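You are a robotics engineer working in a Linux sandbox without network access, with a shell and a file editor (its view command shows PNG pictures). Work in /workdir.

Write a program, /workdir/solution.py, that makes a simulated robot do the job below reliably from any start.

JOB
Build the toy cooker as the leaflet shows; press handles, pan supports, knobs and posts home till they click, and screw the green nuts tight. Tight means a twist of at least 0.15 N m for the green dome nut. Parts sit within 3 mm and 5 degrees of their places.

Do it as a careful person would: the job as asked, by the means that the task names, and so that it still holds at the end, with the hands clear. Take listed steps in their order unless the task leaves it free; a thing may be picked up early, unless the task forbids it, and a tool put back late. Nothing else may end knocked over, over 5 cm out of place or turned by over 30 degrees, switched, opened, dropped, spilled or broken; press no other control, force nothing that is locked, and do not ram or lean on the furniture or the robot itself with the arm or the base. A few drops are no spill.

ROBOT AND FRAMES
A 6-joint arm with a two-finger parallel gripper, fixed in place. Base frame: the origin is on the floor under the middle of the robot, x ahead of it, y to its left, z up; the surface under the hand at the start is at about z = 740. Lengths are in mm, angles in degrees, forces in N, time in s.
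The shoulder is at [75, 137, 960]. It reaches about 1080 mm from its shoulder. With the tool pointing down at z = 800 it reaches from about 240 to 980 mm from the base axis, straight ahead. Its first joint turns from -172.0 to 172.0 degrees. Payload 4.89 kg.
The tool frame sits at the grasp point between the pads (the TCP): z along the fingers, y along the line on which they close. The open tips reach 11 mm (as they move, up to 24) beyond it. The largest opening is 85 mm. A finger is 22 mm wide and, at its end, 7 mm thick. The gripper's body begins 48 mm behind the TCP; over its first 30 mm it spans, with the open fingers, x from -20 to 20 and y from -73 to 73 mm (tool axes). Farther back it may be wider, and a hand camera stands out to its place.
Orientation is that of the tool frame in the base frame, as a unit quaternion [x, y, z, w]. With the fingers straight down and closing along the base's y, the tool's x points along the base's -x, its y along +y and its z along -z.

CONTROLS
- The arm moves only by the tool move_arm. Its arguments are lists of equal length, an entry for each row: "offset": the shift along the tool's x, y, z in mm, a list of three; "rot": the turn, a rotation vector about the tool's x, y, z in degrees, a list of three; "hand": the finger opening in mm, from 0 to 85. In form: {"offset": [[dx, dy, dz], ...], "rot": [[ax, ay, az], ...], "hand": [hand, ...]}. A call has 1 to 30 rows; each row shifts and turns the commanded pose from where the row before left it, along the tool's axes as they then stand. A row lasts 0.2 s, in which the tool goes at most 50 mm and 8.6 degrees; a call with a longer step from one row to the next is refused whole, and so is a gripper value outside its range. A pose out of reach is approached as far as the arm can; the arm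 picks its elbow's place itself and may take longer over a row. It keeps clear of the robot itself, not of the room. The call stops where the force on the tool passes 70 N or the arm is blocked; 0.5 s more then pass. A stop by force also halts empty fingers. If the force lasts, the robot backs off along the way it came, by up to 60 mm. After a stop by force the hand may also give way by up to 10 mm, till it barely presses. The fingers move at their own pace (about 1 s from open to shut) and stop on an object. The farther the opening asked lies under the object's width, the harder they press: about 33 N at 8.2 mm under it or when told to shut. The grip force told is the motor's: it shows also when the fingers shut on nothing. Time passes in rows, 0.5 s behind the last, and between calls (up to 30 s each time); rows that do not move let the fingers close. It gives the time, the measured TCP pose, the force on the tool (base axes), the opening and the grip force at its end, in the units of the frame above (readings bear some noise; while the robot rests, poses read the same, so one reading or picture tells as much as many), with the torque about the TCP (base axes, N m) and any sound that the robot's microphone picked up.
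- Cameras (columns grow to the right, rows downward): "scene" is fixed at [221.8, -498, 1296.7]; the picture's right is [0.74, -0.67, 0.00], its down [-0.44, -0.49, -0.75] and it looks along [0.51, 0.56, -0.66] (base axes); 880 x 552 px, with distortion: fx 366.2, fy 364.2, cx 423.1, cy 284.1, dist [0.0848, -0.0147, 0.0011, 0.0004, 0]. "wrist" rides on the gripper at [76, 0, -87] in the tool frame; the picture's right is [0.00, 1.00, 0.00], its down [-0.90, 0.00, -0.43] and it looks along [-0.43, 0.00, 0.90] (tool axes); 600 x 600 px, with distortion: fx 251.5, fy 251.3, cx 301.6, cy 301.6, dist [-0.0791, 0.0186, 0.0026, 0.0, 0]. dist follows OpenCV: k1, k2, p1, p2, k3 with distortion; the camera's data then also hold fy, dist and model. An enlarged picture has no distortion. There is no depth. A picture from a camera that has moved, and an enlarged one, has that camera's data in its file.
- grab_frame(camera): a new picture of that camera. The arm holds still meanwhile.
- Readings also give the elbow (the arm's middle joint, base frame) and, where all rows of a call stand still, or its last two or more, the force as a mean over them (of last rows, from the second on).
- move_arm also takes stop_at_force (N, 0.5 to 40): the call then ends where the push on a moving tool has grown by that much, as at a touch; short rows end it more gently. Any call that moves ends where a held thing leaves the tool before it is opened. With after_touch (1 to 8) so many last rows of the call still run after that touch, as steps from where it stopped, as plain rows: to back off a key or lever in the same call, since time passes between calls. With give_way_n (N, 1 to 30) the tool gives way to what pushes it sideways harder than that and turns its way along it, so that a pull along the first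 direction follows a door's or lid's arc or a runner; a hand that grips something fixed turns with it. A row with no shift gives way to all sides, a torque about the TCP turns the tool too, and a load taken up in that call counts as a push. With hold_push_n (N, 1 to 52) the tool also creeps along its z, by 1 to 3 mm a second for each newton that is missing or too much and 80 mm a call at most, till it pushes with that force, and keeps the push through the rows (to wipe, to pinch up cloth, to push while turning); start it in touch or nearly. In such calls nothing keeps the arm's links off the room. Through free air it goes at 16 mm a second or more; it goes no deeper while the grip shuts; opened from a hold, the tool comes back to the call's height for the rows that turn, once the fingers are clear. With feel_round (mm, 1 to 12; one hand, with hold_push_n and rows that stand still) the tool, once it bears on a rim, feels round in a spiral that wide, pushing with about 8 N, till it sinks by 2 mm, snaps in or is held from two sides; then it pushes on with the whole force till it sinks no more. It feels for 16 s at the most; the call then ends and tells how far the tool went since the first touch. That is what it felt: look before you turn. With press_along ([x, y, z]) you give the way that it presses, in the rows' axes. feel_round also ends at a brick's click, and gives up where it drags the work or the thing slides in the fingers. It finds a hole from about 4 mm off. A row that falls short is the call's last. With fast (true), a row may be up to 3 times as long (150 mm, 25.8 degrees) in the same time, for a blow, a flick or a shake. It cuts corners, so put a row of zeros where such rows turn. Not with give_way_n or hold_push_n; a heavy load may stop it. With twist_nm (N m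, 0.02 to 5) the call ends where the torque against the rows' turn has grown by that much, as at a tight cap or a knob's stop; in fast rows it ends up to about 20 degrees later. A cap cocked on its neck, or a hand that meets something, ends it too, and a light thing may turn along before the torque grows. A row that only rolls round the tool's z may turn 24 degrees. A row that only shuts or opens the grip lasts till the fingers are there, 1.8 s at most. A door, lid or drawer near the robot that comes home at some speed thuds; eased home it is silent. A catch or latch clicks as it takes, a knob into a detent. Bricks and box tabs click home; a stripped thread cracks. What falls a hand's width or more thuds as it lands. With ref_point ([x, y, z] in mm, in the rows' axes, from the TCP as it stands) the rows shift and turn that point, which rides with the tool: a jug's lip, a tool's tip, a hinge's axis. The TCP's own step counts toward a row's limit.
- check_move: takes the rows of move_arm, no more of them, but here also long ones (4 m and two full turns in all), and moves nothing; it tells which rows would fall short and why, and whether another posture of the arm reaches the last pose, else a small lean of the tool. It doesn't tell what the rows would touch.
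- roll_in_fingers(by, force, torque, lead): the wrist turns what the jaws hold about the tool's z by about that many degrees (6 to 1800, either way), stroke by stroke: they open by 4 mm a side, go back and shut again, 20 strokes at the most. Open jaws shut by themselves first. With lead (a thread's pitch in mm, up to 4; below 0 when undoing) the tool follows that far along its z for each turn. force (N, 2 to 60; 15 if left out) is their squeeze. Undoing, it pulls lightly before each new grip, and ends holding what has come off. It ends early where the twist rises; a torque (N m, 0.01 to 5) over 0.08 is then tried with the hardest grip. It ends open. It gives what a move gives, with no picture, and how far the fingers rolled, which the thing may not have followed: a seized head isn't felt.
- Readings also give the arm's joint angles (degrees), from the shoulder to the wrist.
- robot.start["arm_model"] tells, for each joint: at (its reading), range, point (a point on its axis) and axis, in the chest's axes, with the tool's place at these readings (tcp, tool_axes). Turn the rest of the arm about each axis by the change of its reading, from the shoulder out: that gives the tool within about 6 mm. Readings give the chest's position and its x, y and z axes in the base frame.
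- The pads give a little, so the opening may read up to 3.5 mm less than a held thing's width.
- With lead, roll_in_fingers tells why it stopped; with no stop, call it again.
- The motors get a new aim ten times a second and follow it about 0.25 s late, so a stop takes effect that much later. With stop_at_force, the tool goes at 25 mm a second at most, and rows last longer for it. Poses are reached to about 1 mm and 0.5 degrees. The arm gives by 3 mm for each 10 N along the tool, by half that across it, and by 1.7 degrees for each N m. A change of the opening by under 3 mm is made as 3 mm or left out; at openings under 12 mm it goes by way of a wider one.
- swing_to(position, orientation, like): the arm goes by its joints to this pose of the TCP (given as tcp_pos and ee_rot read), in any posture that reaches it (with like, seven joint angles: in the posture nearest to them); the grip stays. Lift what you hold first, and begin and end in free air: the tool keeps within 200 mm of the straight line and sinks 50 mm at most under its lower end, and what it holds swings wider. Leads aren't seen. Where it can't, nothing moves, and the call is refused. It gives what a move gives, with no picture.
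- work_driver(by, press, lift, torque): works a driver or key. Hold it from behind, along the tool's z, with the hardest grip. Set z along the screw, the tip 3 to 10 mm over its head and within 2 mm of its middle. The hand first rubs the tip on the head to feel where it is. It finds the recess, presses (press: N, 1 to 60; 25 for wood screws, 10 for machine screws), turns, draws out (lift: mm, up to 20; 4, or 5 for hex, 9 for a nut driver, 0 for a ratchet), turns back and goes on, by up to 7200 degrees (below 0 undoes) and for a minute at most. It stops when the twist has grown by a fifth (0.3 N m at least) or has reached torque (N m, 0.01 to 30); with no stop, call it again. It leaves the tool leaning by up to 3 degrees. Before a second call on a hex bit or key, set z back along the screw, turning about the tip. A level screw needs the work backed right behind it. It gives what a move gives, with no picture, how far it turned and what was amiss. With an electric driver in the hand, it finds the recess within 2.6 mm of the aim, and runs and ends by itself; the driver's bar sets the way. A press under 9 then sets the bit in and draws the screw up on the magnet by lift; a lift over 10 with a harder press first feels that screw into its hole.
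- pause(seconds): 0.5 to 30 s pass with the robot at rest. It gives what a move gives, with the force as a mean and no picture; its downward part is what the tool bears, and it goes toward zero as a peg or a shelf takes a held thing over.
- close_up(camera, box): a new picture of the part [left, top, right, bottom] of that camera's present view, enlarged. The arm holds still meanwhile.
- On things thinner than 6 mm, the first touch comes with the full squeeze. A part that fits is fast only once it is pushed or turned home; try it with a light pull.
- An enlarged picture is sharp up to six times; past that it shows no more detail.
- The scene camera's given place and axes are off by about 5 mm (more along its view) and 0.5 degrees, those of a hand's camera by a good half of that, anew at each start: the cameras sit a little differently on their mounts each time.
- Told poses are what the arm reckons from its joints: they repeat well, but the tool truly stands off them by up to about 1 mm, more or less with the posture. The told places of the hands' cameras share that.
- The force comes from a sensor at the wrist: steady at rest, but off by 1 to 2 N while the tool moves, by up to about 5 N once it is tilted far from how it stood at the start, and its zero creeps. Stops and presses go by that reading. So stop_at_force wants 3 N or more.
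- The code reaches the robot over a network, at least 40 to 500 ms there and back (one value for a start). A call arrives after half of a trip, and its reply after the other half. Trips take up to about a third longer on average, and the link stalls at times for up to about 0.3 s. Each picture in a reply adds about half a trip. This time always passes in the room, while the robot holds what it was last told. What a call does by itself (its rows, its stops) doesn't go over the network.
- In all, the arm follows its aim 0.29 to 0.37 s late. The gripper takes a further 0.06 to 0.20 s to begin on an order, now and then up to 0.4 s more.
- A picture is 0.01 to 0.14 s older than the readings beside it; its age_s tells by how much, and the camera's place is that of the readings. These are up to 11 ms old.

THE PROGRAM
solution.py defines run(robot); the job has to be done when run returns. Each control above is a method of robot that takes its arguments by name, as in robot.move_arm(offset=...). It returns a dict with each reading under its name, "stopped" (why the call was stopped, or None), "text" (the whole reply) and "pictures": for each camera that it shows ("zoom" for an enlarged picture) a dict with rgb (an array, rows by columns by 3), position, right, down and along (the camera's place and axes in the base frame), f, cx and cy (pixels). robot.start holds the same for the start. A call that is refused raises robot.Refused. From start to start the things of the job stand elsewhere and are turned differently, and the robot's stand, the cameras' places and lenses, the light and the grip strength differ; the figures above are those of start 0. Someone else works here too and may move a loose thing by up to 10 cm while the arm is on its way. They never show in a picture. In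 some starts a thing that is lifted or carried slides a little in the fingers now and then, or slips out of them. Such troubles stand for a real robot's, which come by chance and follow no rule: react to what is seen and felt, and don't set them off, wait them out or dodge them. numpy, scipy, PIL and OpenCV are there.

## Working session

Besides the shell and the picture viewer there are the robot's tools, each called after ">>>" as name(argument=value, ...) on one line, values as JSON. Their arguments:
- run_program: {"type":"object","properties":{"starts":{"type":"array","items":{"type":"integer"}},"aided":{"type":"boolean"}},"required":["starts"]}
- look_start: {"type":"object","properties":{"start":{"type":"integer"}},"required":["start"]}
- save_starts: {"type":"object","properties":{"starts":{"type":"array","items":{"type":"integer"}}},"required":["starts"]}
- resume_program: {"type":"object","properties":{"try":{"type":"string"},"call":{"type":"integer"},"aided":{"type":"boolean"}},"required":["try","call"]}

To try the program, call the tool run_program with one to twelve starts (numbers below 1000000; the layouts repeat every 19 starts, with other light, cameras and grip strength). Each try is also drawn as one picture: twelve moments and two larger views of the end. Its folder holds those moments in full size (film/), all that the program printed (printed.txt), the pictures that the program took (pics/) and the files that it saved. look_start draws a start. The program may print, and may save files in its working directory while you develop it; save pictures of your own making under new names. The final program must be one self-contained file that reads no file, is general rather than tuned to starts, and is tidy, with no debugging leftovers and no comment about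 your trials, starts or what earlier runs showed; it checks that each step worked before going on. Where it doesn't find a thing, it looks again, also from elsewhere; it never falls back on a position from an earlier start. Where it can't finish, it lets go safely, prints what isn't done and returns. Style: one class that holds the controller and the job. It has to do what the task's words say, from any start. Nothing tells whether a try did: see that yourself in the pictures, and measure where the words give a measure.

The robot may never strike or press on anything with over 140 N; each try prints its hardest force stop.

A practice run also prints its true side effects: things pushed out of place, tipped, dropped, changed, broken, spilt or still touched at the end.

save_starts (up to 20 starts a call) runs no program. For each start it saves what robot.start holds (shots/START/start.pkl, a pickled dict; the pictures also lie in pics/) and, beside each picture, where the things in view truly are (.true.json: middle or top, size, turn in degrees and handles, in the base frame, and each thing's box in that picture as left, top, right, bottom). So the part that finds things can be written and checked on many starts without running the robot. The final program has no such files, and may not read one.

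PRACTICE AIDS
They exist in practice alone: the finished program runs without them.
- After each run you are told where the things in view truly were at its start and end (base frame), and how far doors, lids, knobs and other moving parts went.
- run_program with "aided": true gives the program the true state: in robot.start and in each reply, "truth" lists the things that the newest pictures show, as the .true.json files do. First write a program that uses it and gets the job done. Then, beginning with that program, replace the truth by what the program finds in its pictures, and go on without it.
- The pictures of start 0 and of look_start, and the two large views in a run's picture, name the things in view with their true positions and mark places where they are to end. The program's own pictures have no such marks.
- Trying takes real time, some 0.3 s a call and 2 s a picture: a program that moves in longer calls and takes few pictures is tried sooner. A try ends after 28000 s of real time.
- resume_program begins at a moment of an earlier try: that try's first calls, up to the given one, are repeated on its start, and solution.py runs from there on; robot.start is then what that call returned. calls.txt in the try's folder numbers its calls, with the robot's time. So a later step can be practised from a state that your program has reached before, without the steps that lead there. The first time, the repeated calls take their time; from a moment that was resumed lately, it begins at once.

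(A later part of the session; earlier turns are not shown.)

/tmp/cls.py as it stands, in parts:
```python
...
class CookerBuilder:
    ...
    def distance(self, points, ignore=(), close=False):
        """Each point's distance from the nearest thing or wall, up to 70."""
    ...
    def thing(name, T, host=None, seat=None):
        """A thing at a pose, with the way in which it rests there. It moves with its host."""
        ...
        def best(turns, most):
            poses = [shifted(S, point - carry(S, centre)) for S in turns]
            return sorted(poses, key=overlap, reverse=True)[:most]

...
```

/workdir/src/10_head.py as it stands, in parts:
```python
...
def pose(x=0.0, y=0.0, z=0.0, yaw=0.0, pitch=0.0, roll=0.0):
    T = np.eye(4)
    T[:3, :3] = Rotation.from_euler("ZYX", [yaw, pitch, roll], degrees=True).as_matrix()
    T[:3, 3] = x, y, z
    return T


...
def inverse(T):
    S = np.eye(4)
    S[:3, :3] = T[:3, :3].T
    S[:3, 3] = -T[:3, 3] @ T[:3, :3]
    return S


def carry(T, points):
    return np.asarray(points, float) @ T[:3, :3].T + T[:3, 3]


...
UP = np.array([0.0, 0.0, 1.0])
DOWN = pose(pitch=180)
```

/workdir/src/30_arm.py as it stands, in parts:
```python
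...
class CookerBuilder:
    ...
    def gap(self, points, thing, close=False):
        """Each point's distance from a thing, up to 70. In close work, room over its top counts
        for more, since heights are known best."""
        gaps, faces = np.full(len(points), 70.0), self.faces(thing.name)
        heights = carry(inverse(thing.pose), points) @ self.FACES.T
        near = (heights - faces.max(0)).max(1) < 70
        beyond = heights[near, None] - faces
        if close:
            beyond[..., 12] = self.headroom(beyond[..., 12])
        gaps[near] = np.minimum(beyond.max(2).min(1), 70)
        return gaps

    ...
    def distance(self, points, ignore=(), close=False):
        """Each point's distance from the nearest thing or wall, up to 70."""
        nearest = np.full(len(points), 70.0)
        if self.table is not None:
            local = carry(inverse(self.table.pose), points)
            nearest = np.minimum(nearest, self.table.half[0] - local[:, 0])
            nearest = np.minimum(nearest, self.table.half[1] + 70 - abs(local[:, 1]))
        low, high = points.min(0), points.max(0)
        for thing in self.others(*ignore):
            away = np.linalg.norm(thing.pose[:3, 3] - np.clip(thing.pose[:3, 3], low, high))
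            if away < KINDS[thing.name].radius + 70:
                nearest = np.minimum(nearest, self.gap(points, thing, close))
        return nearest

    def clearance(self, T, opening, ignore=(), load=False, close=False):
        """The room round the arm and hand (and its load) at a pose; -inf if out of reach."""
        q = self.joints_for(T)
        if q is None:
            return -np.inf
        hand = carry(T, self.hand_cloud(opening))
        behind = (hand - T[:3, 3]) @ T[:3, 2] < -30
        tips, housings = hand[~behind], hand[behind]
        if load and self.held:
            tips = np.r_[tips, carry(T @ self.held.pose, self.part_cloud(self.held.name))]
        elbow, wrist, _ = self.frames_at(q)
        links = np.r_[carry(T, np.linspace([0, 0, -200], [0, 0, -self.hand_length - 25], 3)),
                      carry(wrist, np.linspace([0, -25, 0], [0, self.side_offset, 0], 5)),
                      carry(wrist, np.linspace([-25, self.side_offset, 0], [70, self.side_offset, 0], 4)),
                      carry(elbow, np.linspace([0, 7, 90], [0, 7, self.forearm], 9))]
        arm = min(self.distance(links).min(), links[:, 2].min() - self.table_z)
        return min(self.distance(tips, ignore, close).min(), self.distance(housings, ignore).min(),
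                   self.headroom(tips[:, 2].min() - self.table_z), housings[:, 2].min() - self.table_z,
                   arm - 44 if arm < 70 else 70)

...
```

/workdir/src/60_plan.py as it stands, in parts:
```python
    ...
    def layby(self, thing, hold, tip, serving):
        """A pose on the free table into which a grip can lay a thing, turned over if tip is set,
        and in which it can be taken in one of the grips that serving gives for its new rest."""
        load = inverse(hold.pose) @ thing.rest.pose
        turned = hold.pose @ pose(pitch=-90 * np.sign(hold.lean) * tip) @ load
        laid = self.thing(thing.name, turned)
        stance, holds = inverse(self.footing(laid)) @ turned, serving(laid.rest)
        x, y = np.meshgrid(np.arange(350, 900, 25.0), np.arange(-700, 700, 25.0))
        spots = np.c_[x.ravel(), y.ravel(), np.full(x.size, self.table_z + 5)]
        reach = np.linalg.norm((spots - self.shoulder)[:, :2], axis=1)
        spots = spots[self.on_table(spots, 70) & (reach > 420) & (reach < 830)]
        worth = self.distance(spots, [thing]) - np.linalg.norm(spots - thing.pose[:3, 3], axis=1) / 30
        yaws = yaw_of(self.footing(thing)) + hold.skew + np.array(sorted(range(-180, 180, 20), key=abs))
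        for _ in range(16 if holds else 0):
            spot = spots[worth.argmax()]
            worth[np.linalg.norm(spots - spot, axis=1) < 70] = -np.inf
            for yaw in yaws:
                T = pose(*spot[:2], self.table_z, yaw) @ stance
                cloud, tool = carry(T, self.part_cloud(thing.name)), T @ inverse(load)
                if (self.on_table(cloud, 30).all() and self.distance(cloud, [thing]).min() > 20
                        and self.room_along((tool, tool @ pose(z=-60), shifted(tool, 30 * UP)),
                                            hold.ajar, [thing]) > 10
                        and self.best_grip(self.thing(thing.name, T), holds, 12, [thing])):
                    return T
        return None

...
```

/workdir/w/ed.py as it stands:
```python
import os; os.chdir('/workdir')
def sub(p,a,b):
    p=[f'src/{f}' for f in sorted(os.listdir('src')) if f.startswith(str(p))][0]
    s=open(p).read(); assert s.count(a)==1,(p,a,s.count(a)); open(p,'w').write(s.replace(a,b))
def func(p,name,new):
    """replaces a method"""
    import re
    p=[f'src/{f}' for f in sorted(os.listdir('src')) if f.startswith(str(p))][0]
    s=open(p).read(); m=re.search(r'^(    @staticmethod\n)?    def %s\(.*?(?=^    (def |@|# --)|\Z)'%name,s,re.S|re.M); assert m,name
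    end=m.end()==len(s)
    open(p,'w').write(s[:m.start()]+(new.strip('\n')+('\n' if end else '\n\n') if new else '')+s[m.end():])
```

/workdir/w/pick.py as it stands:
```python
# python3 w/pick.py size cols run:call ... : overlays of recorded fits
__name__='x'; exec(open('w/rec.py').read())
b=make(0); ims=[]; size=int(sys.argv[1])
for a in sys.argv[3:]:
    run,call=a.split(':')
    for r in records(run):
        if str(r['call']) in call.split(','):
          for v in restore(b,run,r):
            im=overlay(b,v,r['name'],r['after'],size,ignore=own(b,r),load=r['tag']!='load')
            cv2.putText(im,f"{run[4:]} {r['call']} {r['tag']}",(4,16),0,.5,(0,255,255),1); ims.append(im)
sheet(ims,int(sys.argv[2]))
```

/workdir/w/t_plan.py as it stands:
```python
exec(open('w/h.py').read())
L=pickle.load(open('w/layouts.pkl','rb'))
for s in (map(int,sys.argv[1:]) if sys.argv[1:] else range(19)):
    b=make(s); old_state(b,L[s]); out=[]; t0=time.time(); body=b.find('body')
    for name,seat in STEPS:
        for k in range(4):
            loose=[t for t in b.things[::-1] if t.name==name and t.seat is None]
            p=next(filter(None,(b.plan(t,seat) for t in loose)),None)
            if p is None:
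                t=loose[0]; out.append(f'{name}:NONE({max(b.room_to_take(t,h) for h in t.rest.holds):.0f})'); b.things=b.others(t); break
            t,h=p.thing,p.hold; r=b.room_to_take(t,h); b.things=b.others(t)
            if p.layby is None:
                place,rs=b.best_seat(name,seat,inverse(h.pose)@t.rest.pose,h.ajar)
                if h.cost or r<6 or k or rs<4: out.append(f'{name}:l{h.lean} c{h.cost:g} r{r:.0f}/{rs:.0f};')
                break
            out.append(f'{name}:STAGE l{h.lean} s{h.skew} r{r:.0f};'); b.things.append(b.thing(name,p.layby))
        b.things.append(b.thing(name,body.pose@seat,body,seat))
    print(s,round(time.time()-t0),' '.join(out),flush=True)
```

```bash
cd /workdir; python3 - <<'E'
exec(open('/workdir/w/ed.py').read())
sub(30,'''        """Each point's distance from a thing, up to 70. In close work, room over its top counts
        for more, since heights are known best."""
        gaps, faces = np.full(len(points), 70.0), self.faces(thing.name)
        heights = carry(inverse(thing.pose), points) @ self.FACES.T
        near = (heights - faces.max(0)).max(1) < 70''','''        """Each point's distance from a thing, up to FAR. In close work, room over its top counts
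        for more, since heights are known best."""
        gaps, faces = np.full(len(points), FAR), self.faces(thing.name)
        heights = carry(inverse(thing.pose), points) @ self.FACES.T
        near = (heights - faces.max(0)).max(1) < FAR''')
sub(30,'np.minimum(beyond.max(2).min(1), 70)','np.minimum(beyond.max(2).min(1), FAR)')
sub(30,'''nearest thing or wall, up to 70."""
        nearest = np.full(len(points), 70.0)''','''nearest thing or wall, up to FAR."""
        nearest = np.full(len(points), FAR)''')
sub(30,'KINDS[thing.name].radius + 70','KINDS[thing.name].radius + FAR')
sub(30,'''                      carry(elbow, np.linspace([0, 7, 90], [0, 7, self.forearm], 9))]
        arm = min(self.distance(links).min(), links[:, 2].min() - self.table_z)
''','''                      carry(elbow, np.linspace([0, 7, 90], [0, 7, self.forearm], 16))]
        arm = np.minimum(self.distance(links), links[:, 2] - self.table_z)
        arm = np.where(arm < FAR, arm - np.repeat([WRIST_RADIUS, FOREARM_RADIUS], [12, 16]), FAR)
''')
sub(30,'''                   arm - 44 if arm < 70 else 70)''','''                   arm.min())''')
sub(10,'''DOWN = pose(pitch=180)
''','''DOWN = pose(pitch=180)
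FAR = 90.0
WRIST_RADIUS, FOREARM_RADIUS = 46.0, 63.0
''')
sub(60,"worth = self.distance(spots, [thing]) - ","worth = self.distance(spots, [thing]).clip(max=70) - ")
E
python3 w/t_plan.py
```

```text
0 3 spout:l58 c3 r19/7;
1 4 spout:STAGE l0 s0 r32; spout:l45 c0 r17/6; support:STAGE l-12 s0 r34; support:l0 c0 r39/18; knob:STAGE l-12 s0 r30; knob:l0 c0 r58/18;
2 3 rail:l0 c0 r6/60;
3 4 spout:STAGE l0 s0 r17; spout:l45 c0 r17/6; rail:STAGE l0 s0 r21; rail:l0 c0 r15/60;
4 5 spout:STAGE l0 s0 r28; spout:l45 c0 r22/6; rail:STAGE l0 s0 r28; rail:l0 c0 r25/60; nut:STAGE l-12 s0 r14; nut:l0 c0 r20/17;
5 3 
6 4 spout:STAGE l0 s0 r35; spout:l45 c0 r31/6;
7 4 spout:STAGE l0 s0 r29; spout:l-45 c1 r13/7;
8 4 sink:STAGE l-12 s0 r73; sink:l0 c0 r66/32; spout:STAGE l-34 s-15 r31; spout:l45 c0 r33/6; blue handle:STAGE l-28 s0 r47; blue handle:l0 c0 r48/10; nut:STAGE l-28 s0 r48; nut:l0 c0 r41/17;
9 4 support:STAGE l-12 s0 r53; support:l0 c0 r39/18; knob:STAGE l-12 s0 r56; knob:l0 c0 r58/18;
10 4 spout:STAGE l0 s0 r36; spout:l45 c0 r18/6; knob:STAGE l-28 s0 r48; knob:l0 c0 r58/18; rail:STAGE l0 s0 r25; rail:l0 c0 r15/60; nut:STAGE l-12 s0 r47; nut:l0 c0 r50/17;
11 4 spout:STAGE l0 s0 r32; spout:l-36 c2 r12/5; nut:STAGE l-12 s0 r51; nut:l0 c0 r54/17;
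12 4 spout:STAGE l0 s0 r28; spout:l45 c0 r20/6; support:STAGE l-12 s0 r54; support:l0 c0 r44/18;
13 4 spout:STAGE l0 s0 r35; spout:l-45 c1 r18/7; support:STAGE l-12 s0 r10; support:l0 c0 r39/18;
14 4 spout:STAGE l-12 s0 r34; spout:l45 c0 r33/6;
15 4 spout:STAGE l0 s0 r31; spout:l45 c0 r18/6; support:STAGE l-34 s0 r18; support:l0 c0 r45/18; support:STAGE l-21 s0 r43; support:l0 c0 r46/18; nut:STAGE l-12 s0 r35; nut:l0 c0 r45/17;
16 4 spout:STAGE l-28 s42 r14; spout:l45 c0 r22/6; blue handle:STAGE l-21 s0 r52; blue handle:l0 c0 r52/10; nut:STAGE l-12 s0 r56; nut:l0 c0 r54/17;
17 4 
18 5 spout:STAGE l-28 s-28 r35; spout:l45 c0 r21/6; ring:STAGE l-12 s0 r23; ring:l0 c0 r46/15; nut:STAGE l-12 s0 r56; nut:l0 c0 r54/17;
```

```bash
cd /workdir; for r in runs/016_* runs/018_*; do grep -A9 "load nut" $r/log.txt | grep -E "load nut|down off|pressed off|felt|pushed" | cut -c1-175 | sed "s/^/${r#runs/} /; s/array//g"; done | awk '{$1=$1};1' | cut -c1-170
```

```text
016_start0 [352 710] load nut (([-0.2 , 0.79, -0.13, -0.01, 0.3 , 0.06]), 0.8, 128) (([-0.56, 0.78, 0.29, -0.09, 2.62, -0.05]), 0.79, 127)
016_start0 [359 719] down off [ 0.34 -0.23 5.99 0.34 -0.02 0.29] F [0.2, 1.2, 0.6] M [-0.15, -0.02, 0.05] w 25.2 clicks 8 stopped in row 5: the force on
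016_start0 [360 721] pressed off [ 0.36 -0.31 5.99 0.18 -0.05 0.29] F [-0.4, 1.4, 4.5] M [-0.15, 0.0, 0.05] w 25.2 clicks 8
016_start0 [379 913] load nut (([-0.16, 0.79, -0.1 , -0.17, 0.14, -0.08]), 0.64, 99) (([-0.27, 0.8 , 0.05, -0.13, 0.87, -0.06]), 0.65, 98)
016_start0 [389 927] down off [ 0.17 0.09 6.32 -0.03 -0.02 0.36] F [0.5, 1.5, 1.2] M [-0.16, -0.02, 0.02] w 25.2 clicks 8 stopped in row 5: the force on
016_start0 [390 928] pressed off [ 0.27 0.1 6.22 -0.03 -0.02 0.36] F [0.1, 1.2, 3.4] M [-0.11, 0.02, 0.01] w 25.2 clicks 8
016_start1 [403 955] load nut (([-0.5 , 0.05, -0.06, 0.09, 0.45, 0.09]), 0.96, 166) (([-1.13, 0.07, 0.88, 0.11, 4.2 , -0.04]), 0.97, 167)
016_start1 [406 960] down off [ 0.18 -0.28 6.33 -0.03 0.01 0.03] F [0.4, -0.7, 0.3] M [0.05, -0.04, 0.03] w 25.2 clicks 8 stopped in row 5: the force on
016_start1 [407 962] pressed off [ 0.11 -0.19 6.23 -0.12 0.08 0.03] F [1.3, -1.8, 2.6] M [0.02, -0.08, 0.04] w 25.2 clicks 8
016_start1 [428 1174] load nut (([-0.55, 0.06, 0.14, -0.03, -0.26, 0.01]), 0.67, 92) (([-0.75, 0.06, 0.43, -0.04, -0.48, -0.04]), 0.72, 107)
016_start1 [436 1188] down off [ 0.33 -0.09 6.18 -0.08 -0.45 -0.03] F [0.0, -0.2, 0.4] M [0.0, -0.05, -0.01] w 25.2 clicks 8 stopped in row 5: the force on
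016_start1 [437 1190] pressed off [ 0.29 -0.27 6.18 -0.16 -0.37 -0.03] F [-0.5, -0.1, 2.6] M [-0.06, -0.04, -0.03] w 25.2 clicks 8
016_start17 [339 679] load nut (([-0.26, 0.3 , -0.05, -0. , 0.15, 0.05]), 0.64, 79) (([-0.78, 0.15, 1.06, -0.17, -3.51, 0.12]), 0.74, 118)
016_start17 [342 683] down off [ 0.31 -0.06 6.17 0.12 -0.06 -0.14] F [1.1, 0.5, -0.3] M [-0.07, 0.12, 0.03] w 25.3 clicks 8 stopped in row 4: the force on
016_start17 [343 685] pressed off [ 0.31 -0.06 6.17 0.12 -0.06 -0.25] F [0.1, 0.7, 4.0] M [-0.13, 0.18, 0.0] w 25.3 clicks 8
016_start17 [363 869] load nut (([-0.03, 0.33, 0.51, 0.18, -0.3 , -0.02]), 0.78, 134) (([-0.28, 0.33, 0.83, 0.2 , -0.87, 0.05]), 0.78, 135)
016_start17 [368 875] down off [-0.09 0.06 7.1 -0.27 0.09 -0.23] F [0.1, 0.9, -0.5] M [-0.13, 0.04, 0.02] w 25.3 clicks 8 stopped in row 4: the force on
016_start17 [369 877] pushed off [ 0.06 -0.21 6.7 -0.27 -0.07 -0.21] F [-1.5, 1.3, 6.8] M [-0.11, 0.0, 0.0] w 25.3 clicks 8
016_start17 [370 879] pressed off [-0.07 0.08 6.8 -0.35 -0.15 -0.21] F [0.5, -0.4, 2.7] M [-0.04, 0.0, 0.0] w 25.3 clicks 8
016_start2 [325 627] load nut (([-0.15, -0.16, -0.03, 0.08, 0.33, 0.02]), 0.71, 114) (([-1.96, -0.23, 3.01, -0. , 3.91, 0.08]), 0.81, 145)
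016_start2 [330 634] down off [ 0.18 0.13 6.14 0.02 -0.03 0.2 ] F [1.0, 1.0, 1.1] M [-0.15, 0.07, 0.02] w 25.7 clicks 8 stopped in row 5: the force on
016_start2 [331 636] pressed off [ 0.33 -0.01 6.14 0.02 -0.03 0.2 ] F [0.2, 1.1, 4.9] M [-0.18, 0.14, 0.01] w 25.7 clicks 8
016_start2 [353 829] load nut (([ 2.01, -0.14, 0.72, 0.01, -0.21, -0. ]), 0.37, -13) (([ 0.58, -0.19, 4.04, 0.08, -4.51, -0.04]), 0.73, 110)
016_start2 [363 842] down off [-0.09 0.19 7.31 -0.09 -0.19 0.04] F [1.7, 0.3, 1.7] M [-0.23, 0.15, 0.01] w 25.2 clicks 8 stopped in row 4: the force on
016_start2 [364 844] pushed off [-0.11 0.1 7.31 -0.09 -0.19 0.04] F [0.9, 0.9, 7.9] M [-0.19, 0.24, 0.0] w 25.2 clicks 8
016_start2 [365 850] felt off [-1.3 -0.31 7.19 -0.24 -0.63 -0.56] F [1.5, 0.9, 2.1] M [-0.19, 0.19, 0.02] w 25.2 clicks 8 stopped in row 4: it sank and
016_start2 [368 854] load nut (([-0.68, 0.04, 0.32, 0.15, -0. , -0.03]), 0.75, 94) (([-2.16, 0.03, 2.05, 0.16, 3.61, 0.04]), 0.76, 99)
016_start2 [376 864] down off [-0.57 -0.37 6.42 0.07 0.42 -0.2 ] F [1.4, 1.1, 1.9] M [-0.25, 0.09, 0.03] w 25.2 clicks 8 stopped in row 4: the force on
016_start2 [377 866] pressed off [-0.25 -0.35 6.42 0.07 0.42 -0.2 ] F [-1.2, -0.1, 3.6] M [-0.28, 0.19, 0.02] w 25.2 clicks 8
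016_start4 [341 750] load nut (([-0.42, 0.09, 0.88, -0.05, -0.9 , 0.16]), 0.62, 79) (([-0.8 , 0.11, 1.34, -0. , -3.08, 0.04]), 0.61, 75)
016_start4 [356 795] load nut (([-0.41, 0.14, 0.02, 0.04, 0.28, 0.09]), 0.83, 134) (([-1.09, 0.15, 0.99, 0.07, 4.02, 0.08]), 0.84, 141)
016_start4 [359 799] down off [ 0.52 0.09 6.55 0.05 0.04 -0.09] F [-0.6, -0.2, -0.1] M [0.11, -0.11, 0.06] w 25.2 clicks 8 stopped in row 5: the force on
016_start4 [360 801] pressed off [ 0.57 0.03 6.45 -0.07 -0.07 -0.09] F [-1.1, -0.4, 3.5] M [0.19, -0.03, 0.06] w 25.2 clicks 8
016_start4 [384 1000] load nut (([ 0.33, 0.09, 0.19, -0.02, 0.49, -0.07]), 0.65, 86) (([-1.48, 0.12, 3.14, -0.22, 5.92, 0.01]), 0.75, 122)
016_start4 [388 1006] down off [ 0.41 -0.44 6.28 0.07 0.13 -0. ] F [-0.6, 0.0, 0.3] M [0.0, -0.17, 0.01] w 25.2 clicks 8 stopped in row 5: the force on
016_start4 [389 1008] pressed off [ 0.5 -0.49 6.18 0.07 0.13 -0. ] F [-0.9, 0.2, 4.0] M [0.04, -0.1, 0.01] w 25.2 clicks 8
016_start8 [418 919] load nut (([-0.1 , 0.09, 0.08, 0.01, -1.31, -0.04]), 0.6, 30) (([ 0.93, 0.1 , -2.63, 0.01, -6.74, -0.02]), 0.62, 34)
016_start8 [431 948] load nut (([-0.14, 0.09, -0.27, -0.16, 0.42, 0.06]), 0.79, 125) (([-0.39, 0.09, 0.1 , -0.16, 3.14, -0.02]), 0.81, 127)
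016_start8 [434 953] down off [ 0.58 -0.39 6.28 -0.13 -0.01 -0.15] F [0.4, 0.4, 0.5] M [-0.06, -0.12, 0.0] w 25.1 clicks 8 stopped in row 5: the force on
016_start8 [435 955] pressed off [ 0.55 -0.23 6.19 -0.16 -0.27 -0.15] F [3.0, 0.0, 4.2] M [-0.06, -0.11, -0.01] w 25.1 clicks 8
016_start8 [454 1146] load nut (([-0.34, 0.13, 0.8 , 0.06, -0.29, -0. ]), 0.82, 129) (([-1.87, 0.05, 2.92, 0.04, 4.86, -0.03]), 0.78, 129)
016_start8 [460 1155] down off [ 0.82 -0.71 5.64 0.04 -0.26 -0.31] F [-0.2, 2.0, -1.8] M [-0.07, -0.08, 0.0] w 25.5 clicks 8 stopped in row 5: the force on
016_start8 [461 1157] pressed off [ 0.39 -0.35 5.54 -0. -0.16 0.27] F [1.7, 2.6, 4.5] M [0.04, -0.16, 0.0] w 25.5 clicks 8
018_start22 [426 896] load nut (([-0.2, 0.5, 0.1, 0.1, 0.2, 0.1]), 0.89, 148, 172) (([ 0. , 0.4, -0.3, 0.2, -2. , 0.1]), 0.91, 150, 172)
018_start22 [429 900] down off [ 0.56 0.21 6.02 -0.14 0.28 -0.21] F [-1.0, 0.1, 0.4] M [0.1, -0.17, 0.02] w 25.2 clicks 8 stopped in row 5: the force on
018_start22 [430 902] pressed off [ 0.4 0.14 5.92 -0.16 0.02 -0.21] F [-0.1, 2.8, 3.6] M [0.12, -0.19, 0.02] w 25.2 clicks 8
018_start22 [451 1093] load nut (([-0.6, 0.4, 0.3, 0. , -0.3, 0.1]), 0.91, 153, 169) (([-0.8, 0.4, 0.6, -0.1, -2.1, 0.1]), 0.93, 157, 169)
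018_start22 [454 1097] down off [ 0.58 -0.2 5.93 -0.25 -0.22 -0.12] F [-0.6, 0.0, 0.6] M [-0.04, -0.12, 0.01] w 25.2 clicks 8 stopped in row 5: the force on
018_start22 [455 1099] pressed off [ 0.58 -0.2 5.93 -0.25 -0.22 -0.12] F [-1.4, 0.1, 4.1] M [-0.01, -0.12, 0.01] w 25.2 clicks 8
018_start24 [420 964] load nut (([-0.3, 0.6, -0.4, 0.1, 0.2, -0. ]), 0.82, 128, 176) (([ 0. , 0.6, -0.8, 0.1, -0. , -0.1]), 0.83, 131, 175)
018_start24 [424 971] down off [-0.1 -0.37 6.51 0.04 -0.22 -0.21] F [-0.2, 0.4, 0.9] M [-0.02, -0.06, 0.03] w 25.2 clicks 8 stopped in row 5: the force on
018_start24 [425 973] pressed off [-0.09 -0.43 6.51 0.02 -0.06 -0.21] F [-0.4, 0.2, 3.1] M [-0.03, 0.05, 0.05] w 25.2 clicks 8
018_start24 [453 1190] load nut (([-0.5, 0.6, -0.1, -0.1, 0.1, -0.1]), 0.8, 110, 162) (([-0.3, 0.6, -0.5, -0. , -2. , -0. ]), 0.83, 116, 162)
018_start24 [456 1194] down off [ 0.31 0.2 6.2 0.04 -0.16 0.1 ] F [1.4, 0.7, 1.0] M [-0.07, 0.1, 0.0] w 25.2 clicks 8 stopped in row 4: the force on
018_start24 [457 1197] pressed off [ 0.35 0.11 6.2 0.04 -0.17 -0.01] F [0.4, 0.7, 3.9] M [-0.08, 0.06, 0.0] w 25.2 clicks 8
018_start25 [406 874] load nut (([ 0.1, 0.1, -0.3, 0.1, 0.2, 0. ]), 0.85, 133, 171) (([-0. , 0.1, -0.2, 0.1, 0.1, 0. ]), 0.86, 136, 172)
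018_start25 [409 878] down off [ 0.13 0.26 6.52 0.35 -0.14 -0.01] F [-0.5, 0.3, 0.4] M [0.03, -0.11, 0.07] w 25.1 clicks 8 stopped in row 4: the force on
018_start25 [410 880] pressed off [ 0.11 0.21 6.52 0.24 -0.11 -0.01] F [-1.2, 0.0, 4.3] M [0.01, -0.08, 0.07] w 25.1 clicks 8
018_start25 [432 1073] load nut (([-0.1, 0.1, -0.2, 0. , 0.4, -0. ]), 0.78, 118, 174) (([-0.2, 0.1, -0. , 0.1, 0.1, -0. ]), 0.79, 122, 174)
018_start25 [441 1086] down off [ 0.24 -0.5 6.27 0.01 -0.03 -0.07] F [-0.3, -0.2, -0.1] M [0.0, -0.07, 0.05] w 25.9 clicks 8 stopped in row 5: the force on
018_start25 [442 1087] pressed off [ 0.39 -0.58 6.27 -0.01 -0.19 -0.07] F [-1.1, 0.3, 4.4] M [0.01, -0.04, 0.05] w 25.9 clicks 8
018_start26 [560 1175] load nut (([-0.3, 0.2, 0.1, 0.1, -0. , 0. ]), 0.59, 35, 159) (([-4. , 0.1, 6.9, 0. , -0. , 0. ]), 0.68, 70, 172)
018_start26 [569 1188] down off [-0.1 -0.28 0.96 0.15 0.17 -0.07] F [-0.3, 0.3, 0.2] M [-0.05, -0.06, 0.0] w 25.2 clicks 8 stopped in row 7: the force on
018_start26 [570 1190] pressed off [-0.03 -0.47 0.97 0.06 0.1 -0.07] F [-0.2, 0.6, 2.3] M [-0.05, 0.0, 0.0] w 25.2 clicks 8
018_start26 [609 1333] load nut (([0.3, 0.2, 0.2, 0.2, 0.1, 0. ]), 0.62, 43, 163) (([-2.7, 0.1, 5.7, 0.1, 0. , 0.1]), 0.68, 81, 171)
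018_start26 [612 1338] down off [ 0.25 -0.17 1.94 -0.11 0.18 -0.21] F [-0.7, 0.0, 0.6] M [-0.01, -0.13, 0.01] w 25.2 clicks 8 stopped in row 7: the force on
018_start26 [613 1340] pressed off [ 0.41 -0.28 1.95 -0.09 0.02 -0.21] F [-1.1, 0.7, 4.9] M [0.0, -0.11, 0.01] w 25.2 clicks 8
018_start28 [388 864] load nut (([-0.5, -0.2, 0. , -0.1, 0.1, 0.1]), 0.78, 109, 161) (([-2.2, -0.2, 2.9, 0. , 0. , -0. ]), 0.87, 139, 165)
018_start28 [392 870] down off [-0.04 -0.33 6.09 0.01 0.2 -0.16] F [0.1, 0.9, 0.8] M [-0.07, -0.02, -0.02] w 25.3 clicks 8 stopped in row 5: the force on
018_start28 [393 872] pressed off [ 0.04 -0.46 6.09 -0.09 0.14 -0.16] F [-0.4, 1.2, 4.3] M [-0.16, -0.01, -0.03] w 25.3 clicks 8
018_start28 [414 1076] load nut (([-0.2, -0.2, 0.2, 0.1, 0.4, -0.1]), 0.89, 153, 181) (([-0.4, -0.2, 0.5, 0.1, 0.1, -0. ]), 0.89, 154, 182)
018_start28 [417 1081] down off [ 0.32 -0.52 6.03 0.12 0.01 -0.25] F [-0.1, 1.3, 1.3] M [-0.16, -0.06, 0.02] w 26.0 clicks 8 stopped in row 5: the force on
018_start28 [418 1083] pressed off [ 0.32 -0.52 6.03 0.12 0.01 -0.25] F [-0.1, 1.3, 3.4] M [-0.14, 0.0, 0.01] w 26.0 clicks 8
018_start29 [437 1126] load nut (([-0.4, 0.2, -0.9, 0.1, 0.3, -0.1]), 0.73, 87, 161) (([-0.1, 0.2, -1.2, 0.1, -2. , 0.1]), 0.77, 96, 162)
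018_start29 [441 1134] down off [ 0.49 -0.04 5.79 0.13 -0.27 0.04] F [0.1, -0.2, -0.7] M [0.08, -0.01, 0.01] w 25.2 clicks 8 stopped in row 4: the force on
018_start29 [442 1136] pressed off [ 0.54 -0.19 5.79 -0.03 -0.24 0.04] F [-1.0, -0.4, 3.2] M [0.07, -0.03, 0.0] w 25.2 clicks 8
018_start29 [464 1353] load nut (([-0.4, 0.1, 1. , 0.1, -0.6, 0. ]), 0.74, 106, 160) (([-0.8, 0.1, 1.4, 0. , -0.1, 0. ]), 0.77, 117, 161)
018_start29 [478 1386] load nut (([-0.2, -2.4, 0.4, 0. , -0. , 0. ]), 0.18, -38, 190) (([-3.4, 0.2, -0.6, -0. , 2.1, 0. ]), 0.68, 70, 168)
018_start29 [484 1399] down off [ 0.18 -0.95 2.7 -0.04 -0.08 0.05] F [-0.6, -0.3, -0.6] M [0.06, -0.05, 0.01] w 25.2 clicks 8 stopped in row 6: the force on
018_start29 [485 1401] pressed off [ 0.44 -0.97 2.71 -0.11 -0.17 -0.06] F [-0.8, -0.3, 4.5] M [0.08, -0.05, 0.01] w 25.2 clicks 8
018_start29 [531 1571] load nut (([ 0.6, 0.2, -0.7, 0. , 1.5, -0.1]), 0.99, 195, 195) (([ 0.8, 0.2, -0.9, 0. , 2.1, -0.1]), 0.99, 195, 195)
018_start29 [546 1614] load nut (([-0.7, 0.2, 0.5, -0. , -0.6, 0. ]), 0.64, 92, 150) (([-2.2, 0.2, 0.7, -0.1, -2.2, -0. ]), 0.72, 103, 149)
018_start29 [560 1651] load nut (([-0.4, 0.2, 0.3, -0.1, -0.1, -0. ]), 0.79, 120, 158) (([-0.5, 0.1, 0.5, -0.2, -2.1, -0.1]), 0.81, 124, 158)
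018_start29 [565 1661] down off [ 0.36 -0.32 5.33 0.19 -0.24 -0. ] F [0.7, -1.4, -4.8] M [0.13, -0.01, 0.0] w 25.2 clicks 8 stopped in row 4: the force on
018_start29 [566 1663] pressed off [ 0.02 -0.39 5.33 0.09 -0.29 -0. ] F [-0.5, -0.5, 4.5] M [0.17, 0.02, 0.01] w 25.2 clicks 8
018_start30 [438 1105] load nut (([ 0.3, -0.1, 1. , -0.1, -0.8, -0. ]), 0.71, 49, 173) (([-0.1, -0.1, 1.4, -0.1, 1.9, 0. ]), 0.74, 66, 174)
018_start30 [452 1138] load nut (([-0.8, -0.1, -1.9, 0. , 0.3, -0. ]), 0.76, 108, 164) (([-0.4, -0.1, -2.4, 0. , 0. , -0. ]), 0.8, 119, 165)
018_start30 [455 1144] down off [ 0.81 -0.16 5.46 0.07 0.29 0.23] F [0.2, 0.8, 1.2] M [-0.07, 0.0, 0.03] w 25.1 clicks 8 stopped in row 5: the force on
018_start30 [456 1147] pressed off [ 0.84 -0.19 5.46 0.15 0.37 0.23] F [-0.3, 0.7, 4.2] M [-0.05, 0.06, 0.04] w 25.1 clicks 8
018_start30 [480 1354] load nut (([-0.4, -0.1, 0.6, -0. , -0.2, -0. ]), 0.89, 133, 159) (([-1.3, -0.1, 1.8, 0. , 2.1, 0. ]), 0.92, 143, 161)
018_start30 [485 1363] down off [ 0.3 -0.02 5.21 0.39 0.06 -0.06] F [-0.6, 1.0, -0.5] M [-0.14, -0.08, 0.04] w 25.7 clicks 8 stopped in row 5: the force on
018_start30 [486 1365] pressed off [ 0.32 -0.12 5.21 0.39 0.06 0.05] F [-1.1, 0.9, 3.3] M [-0.06, -0.02, 0.05] w 25.7 clicks 8
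018_start31 [396 812] load nut (([-0.3, 0. , 0.2, 0. , 0.2, 0. ]), 0.7, 77, 177) (([-0.8, 0. , 0.9, 0.1, 0.1, 0. ]), 0.73, 90, 178)
018_start31 [399 817] down off [ 0.08 -0.46 5.98 -0.35 0.05 -0.12] F [0.1, 0.1, 0.1] M [-0.01, 0.04, 0.0] w 25.2 clicks 8 stopped in row 5: the force on
018_start31 [400 819] pressed off [ 0.11 -0.41 5.98 -0.25 -0. -0.12] F [-0.7, -0.1, 4.6] M [0.03, 0.01, 0.0] w 25.2 clicks 8
018_start31 [423 1014] load nut (([-0.7, -0. , 0.5, -0. , -0.3, -0. ]), 0.86, 134, 168) (([-1.4, -0. , 1.6, -0.1, 0. , 0. ]), 0.88, 145, 169)
018_start31 [433 1029] down off [-0.27 -0.03 5.53 -0.07 0.14 -0.13] F [0.7, 0.3, 0.5] M [-0.04, 0.02, 0.0] w 25.6 clicks 8 stopped in row 5: the force on
018_start31 [434 1031] pressed off [-0.2 -0.13 5.53 0. 0.06 -0.13] F [-0.2, 0.4, 4.2] M [0.01, 0.03, 0.02] w 25.6 clicks 8
018_start32 [397 816] load nut (([ 0.2, -0.4, 0.2, -0. , 0.2, 0. ]), 0.69, 91, 161) (([-0. , -0.4, 0.5, 0. , 0.1, -0. ]), 0.73, 98, 162)
018_start32 [404 825] down off [ 0.05 -0.29 5.83 -0.11 0.06 -0.04] F [-0.4, -0.3, 1.1] M [0.03, -0.14, 0.04] w 25.2 clicks 8 stopped in row 5: the force on
018_start32 [405 827] pressed off [ 0.16 -0.45 5.73 -0.18 -0.03 -0.04] F [-0.9, 0.0, 5.2] M [0.06, -0.07, 0.05] w 25.2 clicks 8
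018_start32 [429 1034] load nut (([ 0. , -0.4, -0.1, -0.1, 0.4, 0.1]), 0.78, 123, 171) (([ 0.1, -0.4, -0.2, -0.1, 0.1, 0.1]), 0.79, 127, 171)
018_start32 [435 1043] down off [ 0.57 0.11 6.59 -0.15 0.01 -0.05] F [-0.3, -0.2, 1.6] M [0.03, -0.18, 0.04] w 25.9 clicks 8 stopped in row 5: the force on
018_start32 [436 1045] pressed off [ 0.46 0.18 6.49 -0.13 -0.15 -0.05] F [1.6, 1.0, 3.6] M [0.06, -0.2, 0.03] w 25.9 clicks 8
018_start33 [433 912] load nut (([-0.9, 0.3, 1.2, 0.2, -0.3, 0. ]), 0.79, 123, 167) (([-1.9, 0.2, 2.5, 0.1, 0. , -0. ]), 0.92, 155, 169)
018_start33 [437 918] down off [ 0.56 -0.2 5.1 -0.04 -0.35 0.03] F [0.4, 0.3, -0.4] M [-0.03, 0.07, 0.01] w 25.2 clicks 8 stopped in row 4: the force on
018_start33 [438 920] pressed off [ 0.53 -0.42 4.9 -0.04 -0.35 0.03] F [0.5, 0.1, 4.1] M [0.02, 0.18, 0.01] w 25.2 clicks 8
018_start33 [465 1117] load nut (([-0.4, 0.3, -0.4, -0.1, 0. , 0. ]), 0.86, 125, 173) (([-0.3, 0.3, -0.4, -0.1, 0. , 0. ]), 0.84, 119, 173)
018_start33 [473 1128] down off [ 0.67 -0.25 6.59 0.18 -0.34 -0.23] F [1.2, 0.1, -0.6] M [-0.05, 0.06, 0.01] w 25.5 clicks 8 stopped in row 4: the force on
018_start33 [474 1130] pressed off [ 0.87 -0.26 6.59 0.18 -0.34 -0.23] F [0.3, 0.6, 3.2] M [-0.05, 0.14, 0.0] w 25.5 clicks 8
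018_start34 [722 1567] load nut (([-0.9, 0.1, 1.1, 0. , -0.3, -0. ]), 0.84, 131, 161) (([-2. , 0.1, 2.6, -0. , 0.1, -0. ]), 0.82, 132, 164)
018_start34 [725 1572] down off [ 1.35 -1.22 6.27 -0.35 -0.51 0.26] F [3.5, 1.0, -1.1] M [0.07, -0.15, 0.03] w 25.2 clicks 8 stopped in row 5: the force on
018_start34 [726 1574] pressed off [ 1.54 -0.8 4.47 0.06 -0.48 0.25] F [4.6, 2.5, 3.9] M [0.05, -0.11, 0.03] w 25.2 clicks 8
018_start34 [752 1787] load nut (([-0.6, 0.1, 1.3, 0. , -0.6, -0. ]), 0.78, 111, 161) (([-1.3, 0.1, 2. , 0. , -0.1, -0.1]), 0.82, 123, 163)
018_start34 [766 1816] load nut (([-0.1, 0.1, 0.2, -0.1, 0.1, -0. ]), 0.57, 65, 157) (([-0.6, 0.1, 0.8, -0.1, 2.1, 0. ]), 0.58, 68, 158)
018_start34 [774 1829] down off [ 0.74 0.05 5.55 0.28 -0.07 0.26] F [0.2, -0.4, -0.1] M [0.08, -0.04, 0.08] w 25.2 clicks 8 stopped in row 5: the force on
018_start34 [775 1831] pressed off [ 0.73 -0.07 5.55 0.2 -0.15 0.4 ] F [-0.2, 0.5, 3.9] M [0.05, -0.01, 0.09] w 25.2 clicks 8
```

```bash
cd /workdir; python3 w/pick.py 400 4 018_start26:560,609 018_start29:478,531 016_start2:353,325 018_start33:433 018_start22:426
```

```text
(no output)
```

View /workdir/w/a.png

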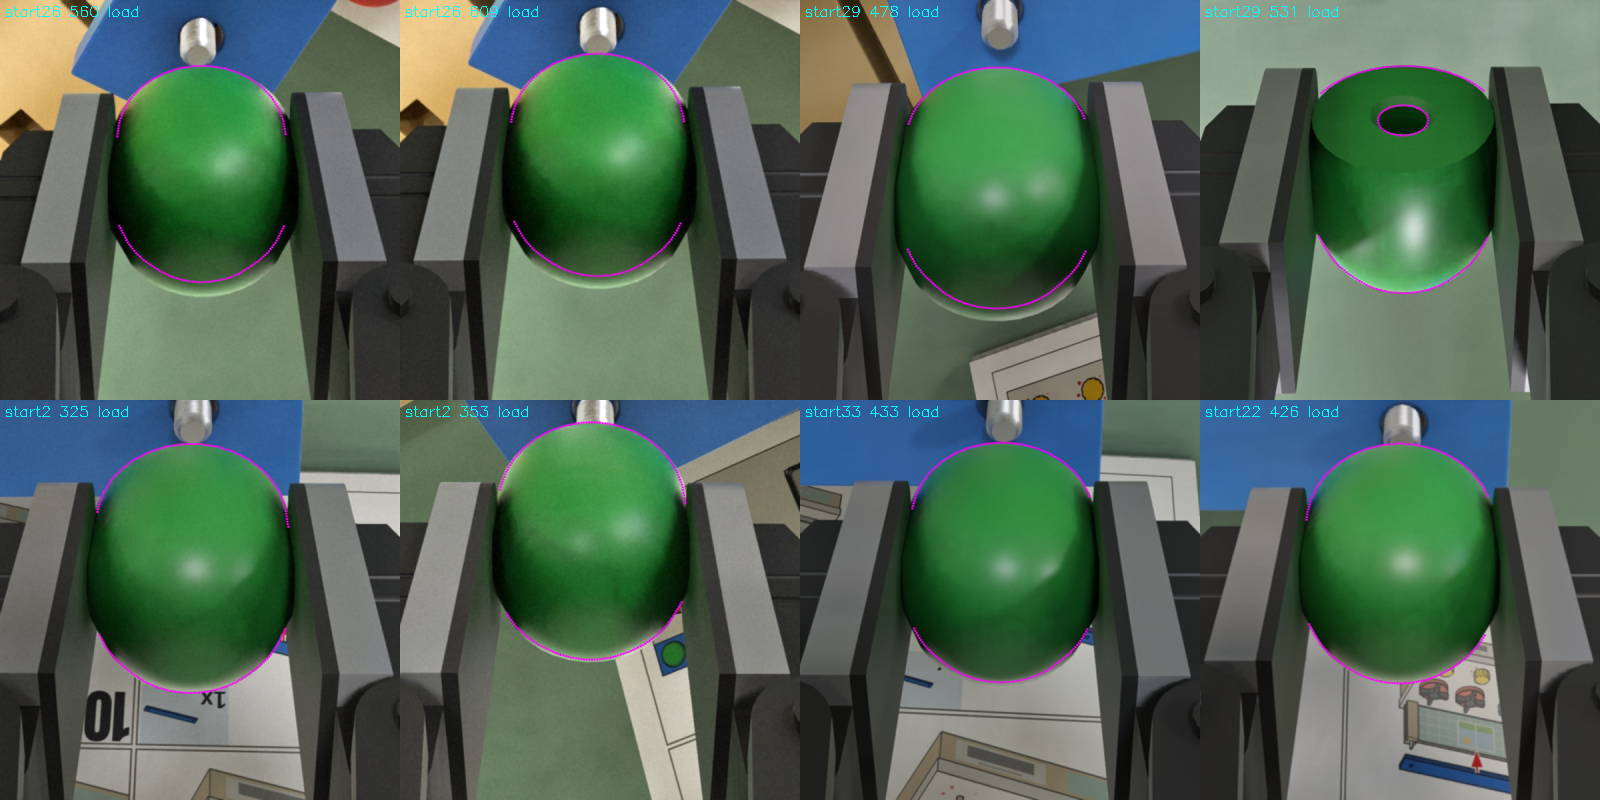

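```bash
cd /workdir; cat > w/slid.py <<'E'
import re,glob,sys
from numpy import array
for f in sorted(sum([glob.glob(f'runs/{p}_*/log.txt') for p in sys.argv[1:]],[])):
    L=open(f).read().split('\n')
    for i,l in enumerate(L):
        m=re.match(r'\[(\d+) \d+\] load ([a-z ]+) (\(array.*?\d\)) (\(array.*\))',l)
        if not m: continue
        a,b=eval(m.group(3)),eval(m.group(4))
        if b[2]>a[2]+.2*a[3] or max(a[1],b[1])<.4:
            nxt=[re.sub(r' +',' ',x.split('] ',1)[1])[:48] for x in L[i+1:i+9] if re.search(r'pressed off|laid|SETBACK|further',x)][:1]
            print(f.split('/')[1][4:],m.group(1),m.group(2),a[0][:3],a[1:],'|',b[0][[0,1,2,4]],b[1:],nxt)
E
python3 w/slid.py 018
```

```text
start24 37 sink [ 1.5 -0.2  0.6] (0.16, -132, 344) | [0.1 0.5 5.7 1.2] (0.76, 210, 336) ['pressed off [-0.45 0.35 -0.73 0.14 0.1 -0.01] F ']
start24 184 support [-1.3 -0.1 -0.6] (0.23, -81, 237) | [0.5 0.5 6.7 0.3] (0.95, 247, 261) ['pressed off [-0.28 0.18 0.52 -0.09 -0.02 0.11] F']
start25 246 support [ 1.6 -0.1  2.3] (0.77, 187, 263) | [-0.9 -0.1  5.9  0.1] (0.97, 251, 257) ['pressed off [-0.34 -0.06 -0.15 0.15 0.02 -0.21] ']
start25 387 rail [-0.  -0.5 -0. ] (0.52, 150, 212) | [0.4 0.  5.2 3.8] (0.48, 201, 217) ['further off [ 0.05 0.09 -1.74 0.02 0.22 0.03] F ']
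start26 57 spout [ 0.5  0.4 -0.2] (0.32, -30, 264) | [ 0.8  0.4 -1.9  5.7] (0.71, 123, 219) ['laid 2.224226499919837 stopped in row 10: the fo']
start26 72 spout [-0.5  0.2 -0.9] (0.58, 120, 212) | [-2.4 -0.4 -7.2  2.5] (0.92, 185, 211) ['pressed off [ 0.01 0.49 3.01 -0.19 -0.59 -0.21] ']
start26 219 support [1.1 0.1 1.8] (0.8, 199, 251) | [-0.6  0.2  4.3  0. ] (1.0, 250, 250) ['SETBACK the support slipped out of the fingers']
start26 264 support [2.4 0.2 2.9] (0.78, 187, 261) | [-0.8  0.2  7.7  0. ] (0.99, 252, 254) ['pressed off [-0.02 -0.06 -1.19 0.05 0.04 0.06] F']
start26 357 post [1.  0.2 0.4] (0.2, -39, 149) | [-0.7  0.1 10.8 -0.1] (0.94, 128, 136) ['pressed off [-0.76 0.39 -1.7 0.34 0.25 -0.15] F ']
start26 438 panel [-0.   0.  -0.1] (0.0, 92, 140) | [-0.   0.   2.8 12.1] (0.92, 123, 139) ['further off [-1.98 -0.55 76.39 0.1 0.4 -0.2 ] F ']
start26 461 panel [ 0.3 -0.1  0. ] (0.72, 98, 162) | [  0.7  -0.1   2.2 -10.7] (0.98, 159, 161) ['further off [ 1.13 0.03 77.66 0.37 -0.78 0.03] F']
start26 537 rail [-0.1  0.4  0.2] (0.5, 154, 204) | [-0.   0.   5.2  3.6] (0.56, 197, 209) ['further off [-0.08 0.09 -2.01 0.01 0.15 -0.04] F']
start26 560 nut [-0.3  0.2  0.1] (0.59, 35, 159) | [-4.   0.1  6.9 -0. ] (0.68, 70, 172) ['pressed off [-0.03 -0.47 0.97 0.06 0.1 -0.07] F ']
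start26 609 nut [0.3 0.2 0.2] (0.62, 43, 163) | [-2.7  0.1  5.7  0. ] (0.68, 81, 171) ['pressed off [ 0.41 -0.28 1.95 -0.09 0.02 -0.21] ']
start29 412 rail [ 0.2 -0.6  0.1] (0.52, 96, 212) | [ 0.5 -0.2  5.3  4.6] (0.61, 201, 217) ['further off [-0.54 0.24 -1.86 -0.35 0.21 0.07] F']
start29 478 nut [-0.2 -2.4  0.4] (0.18, -38, 190) | [-3.4  0.2 -0.6  2.1] (0.68, 70, 168) ['pressed off [ 0.44 -0.97 2.71 -0.11 -0.17 -0.06]']
start34 407 panel [-0.  -0.1  0.1] (0.0, 158, 168) | [ 0.1  0.2 -4.4 -0.9] (0.0, 165, 175) []
start34 414 panel [-0.  -0.1  0.1] (0.0, 134, 168) | [ 0.1  0.2 -4.5 -0.7] (0.0, 135, 173) []
start34 421 panel [-0.  -0.1  0.2] (0.0, 131, 169) | [ 0.1  0.2 -4.5 -0.8] (0.0, 134, 174) ['further off [ 3.17 0.7 15.24 0.05 -0.32 0.14] F ']
start34 432 panel [-0.  -0.1  0.1] (0.0, 131, 169) | [-0.  -0.1  0.8 -0.9] (0.0, 131, 167) ['further off [ 3.17 0.7 15.24 0.05 -0.32 0.14] F ']
start34 443 panel [-0.  -0.1  0.2] (0.0, 131, 169) | [-0.  -0.1  0.7 -0.8] (0.0, 135, 167) ['further off [ 2.89 0.61 35.24 0.05 -0.32 0.14] F']
start34 449 panel [-0.  -0.1  0.1] (0.0, 145, 169) | [ 0.1  0.2 -4.5 -0.9] (0.0, 143, 175) ['further off [ 2.89 0.61 35.24 0.05 -0.32 0.14] F']
start34 461 panel [-0.  -0.1  0.2] (0.0, 143, 169) | [-0.  -0.1  0.7 -0.8] (0.0, 139, 167) ['further off [ 1.59 0.63 -0.5 0.11 0.34 -0.12] F ']
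start34 472 panel [ 0.  -0.1  0.1] (0.0, 129, 169) | [-0.  -0.1  0.9 -0.8] (0.0, 127, 167) ['further off [ 1.59 0.63 -0.5 0.11 0.34 -0.12] F ']
start34 579 panel [-0.  -0.1  0.1] (0.0, 142, 174) | [-0.  -0.1  0.5 -0.3] (0.0, 139, 173) ['SETBACK something is in the way']
start34 591 panel [ 0.  -0.1  0.1] (0.0, 136, 174) | [-0.  -0.1  0.8 -0.8] (0.0, 135, 173) ['SETBACK something is in the way']
start34 600 panel [-0.  -0.1  0.1] (0.0, 135, 173) | [-0.  -0.1  0.7 -0.7] (0.0, 140, 172) ['SETBACK something is in the way']
start34 604 panel [-0.  -0.1  0.1] (0.0, 140, 174) | [-0.  -0.1  0.7 -0.5] (0.0, 141, 173) []
start34 609 panel [-0.  -0.1  0.1] (0.0, 138, 174) | [-0.  -0.1  0.8 -0.9] (0.0, 134, 172) []
start34 618 panel [-0.  -0.   0.1] (0.0, 137, 173) | [ 0.  -0.2  9.5  0.3] (0.0, 144, 164) ['further off [ 3.92 -0.43 53.07 0.03 -0.73 0.08] ']
start34 623 panel [-0.  -0.1  0.1] (0.0, 136, 174) | [ 0.1  0.2 -4.3 -1.1] (0.0, 141, 179) ['further off [ 3.92 -0.43 53.07 0.03 -0.73 0.08] ']
start34 635 panel [-0.  -0.1  0.1] (0.0, 138, 174) | [ 0.1  0.2 -4.2 -1.2] (0.0, 140, 178) []
start34 639 panel [-0.  -0.1  0.1] (0.0, 158, 174) | [ 0.1  0.2 -4.3 -1.2] (0.0, 164, 178) []
start34 643 panel [-0.  -0.1  0.1] (0.0, 148, 174) | [ 0.1  0.1 -4.1 -1.2] (0.0, 147, 179) ['further off [ 1.93 0.72 -0.7 0.11 0.34 0.08] F [']
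start34 651 panel [-0.  -0.1  0.1] (0.0, 140, 174) | [-0.  -0.2  0.9 -0.9] (0.0, 142, 172) ['further off [ 1.93 0.72 -0.7 0.11 0.34 0.08] F [']
```

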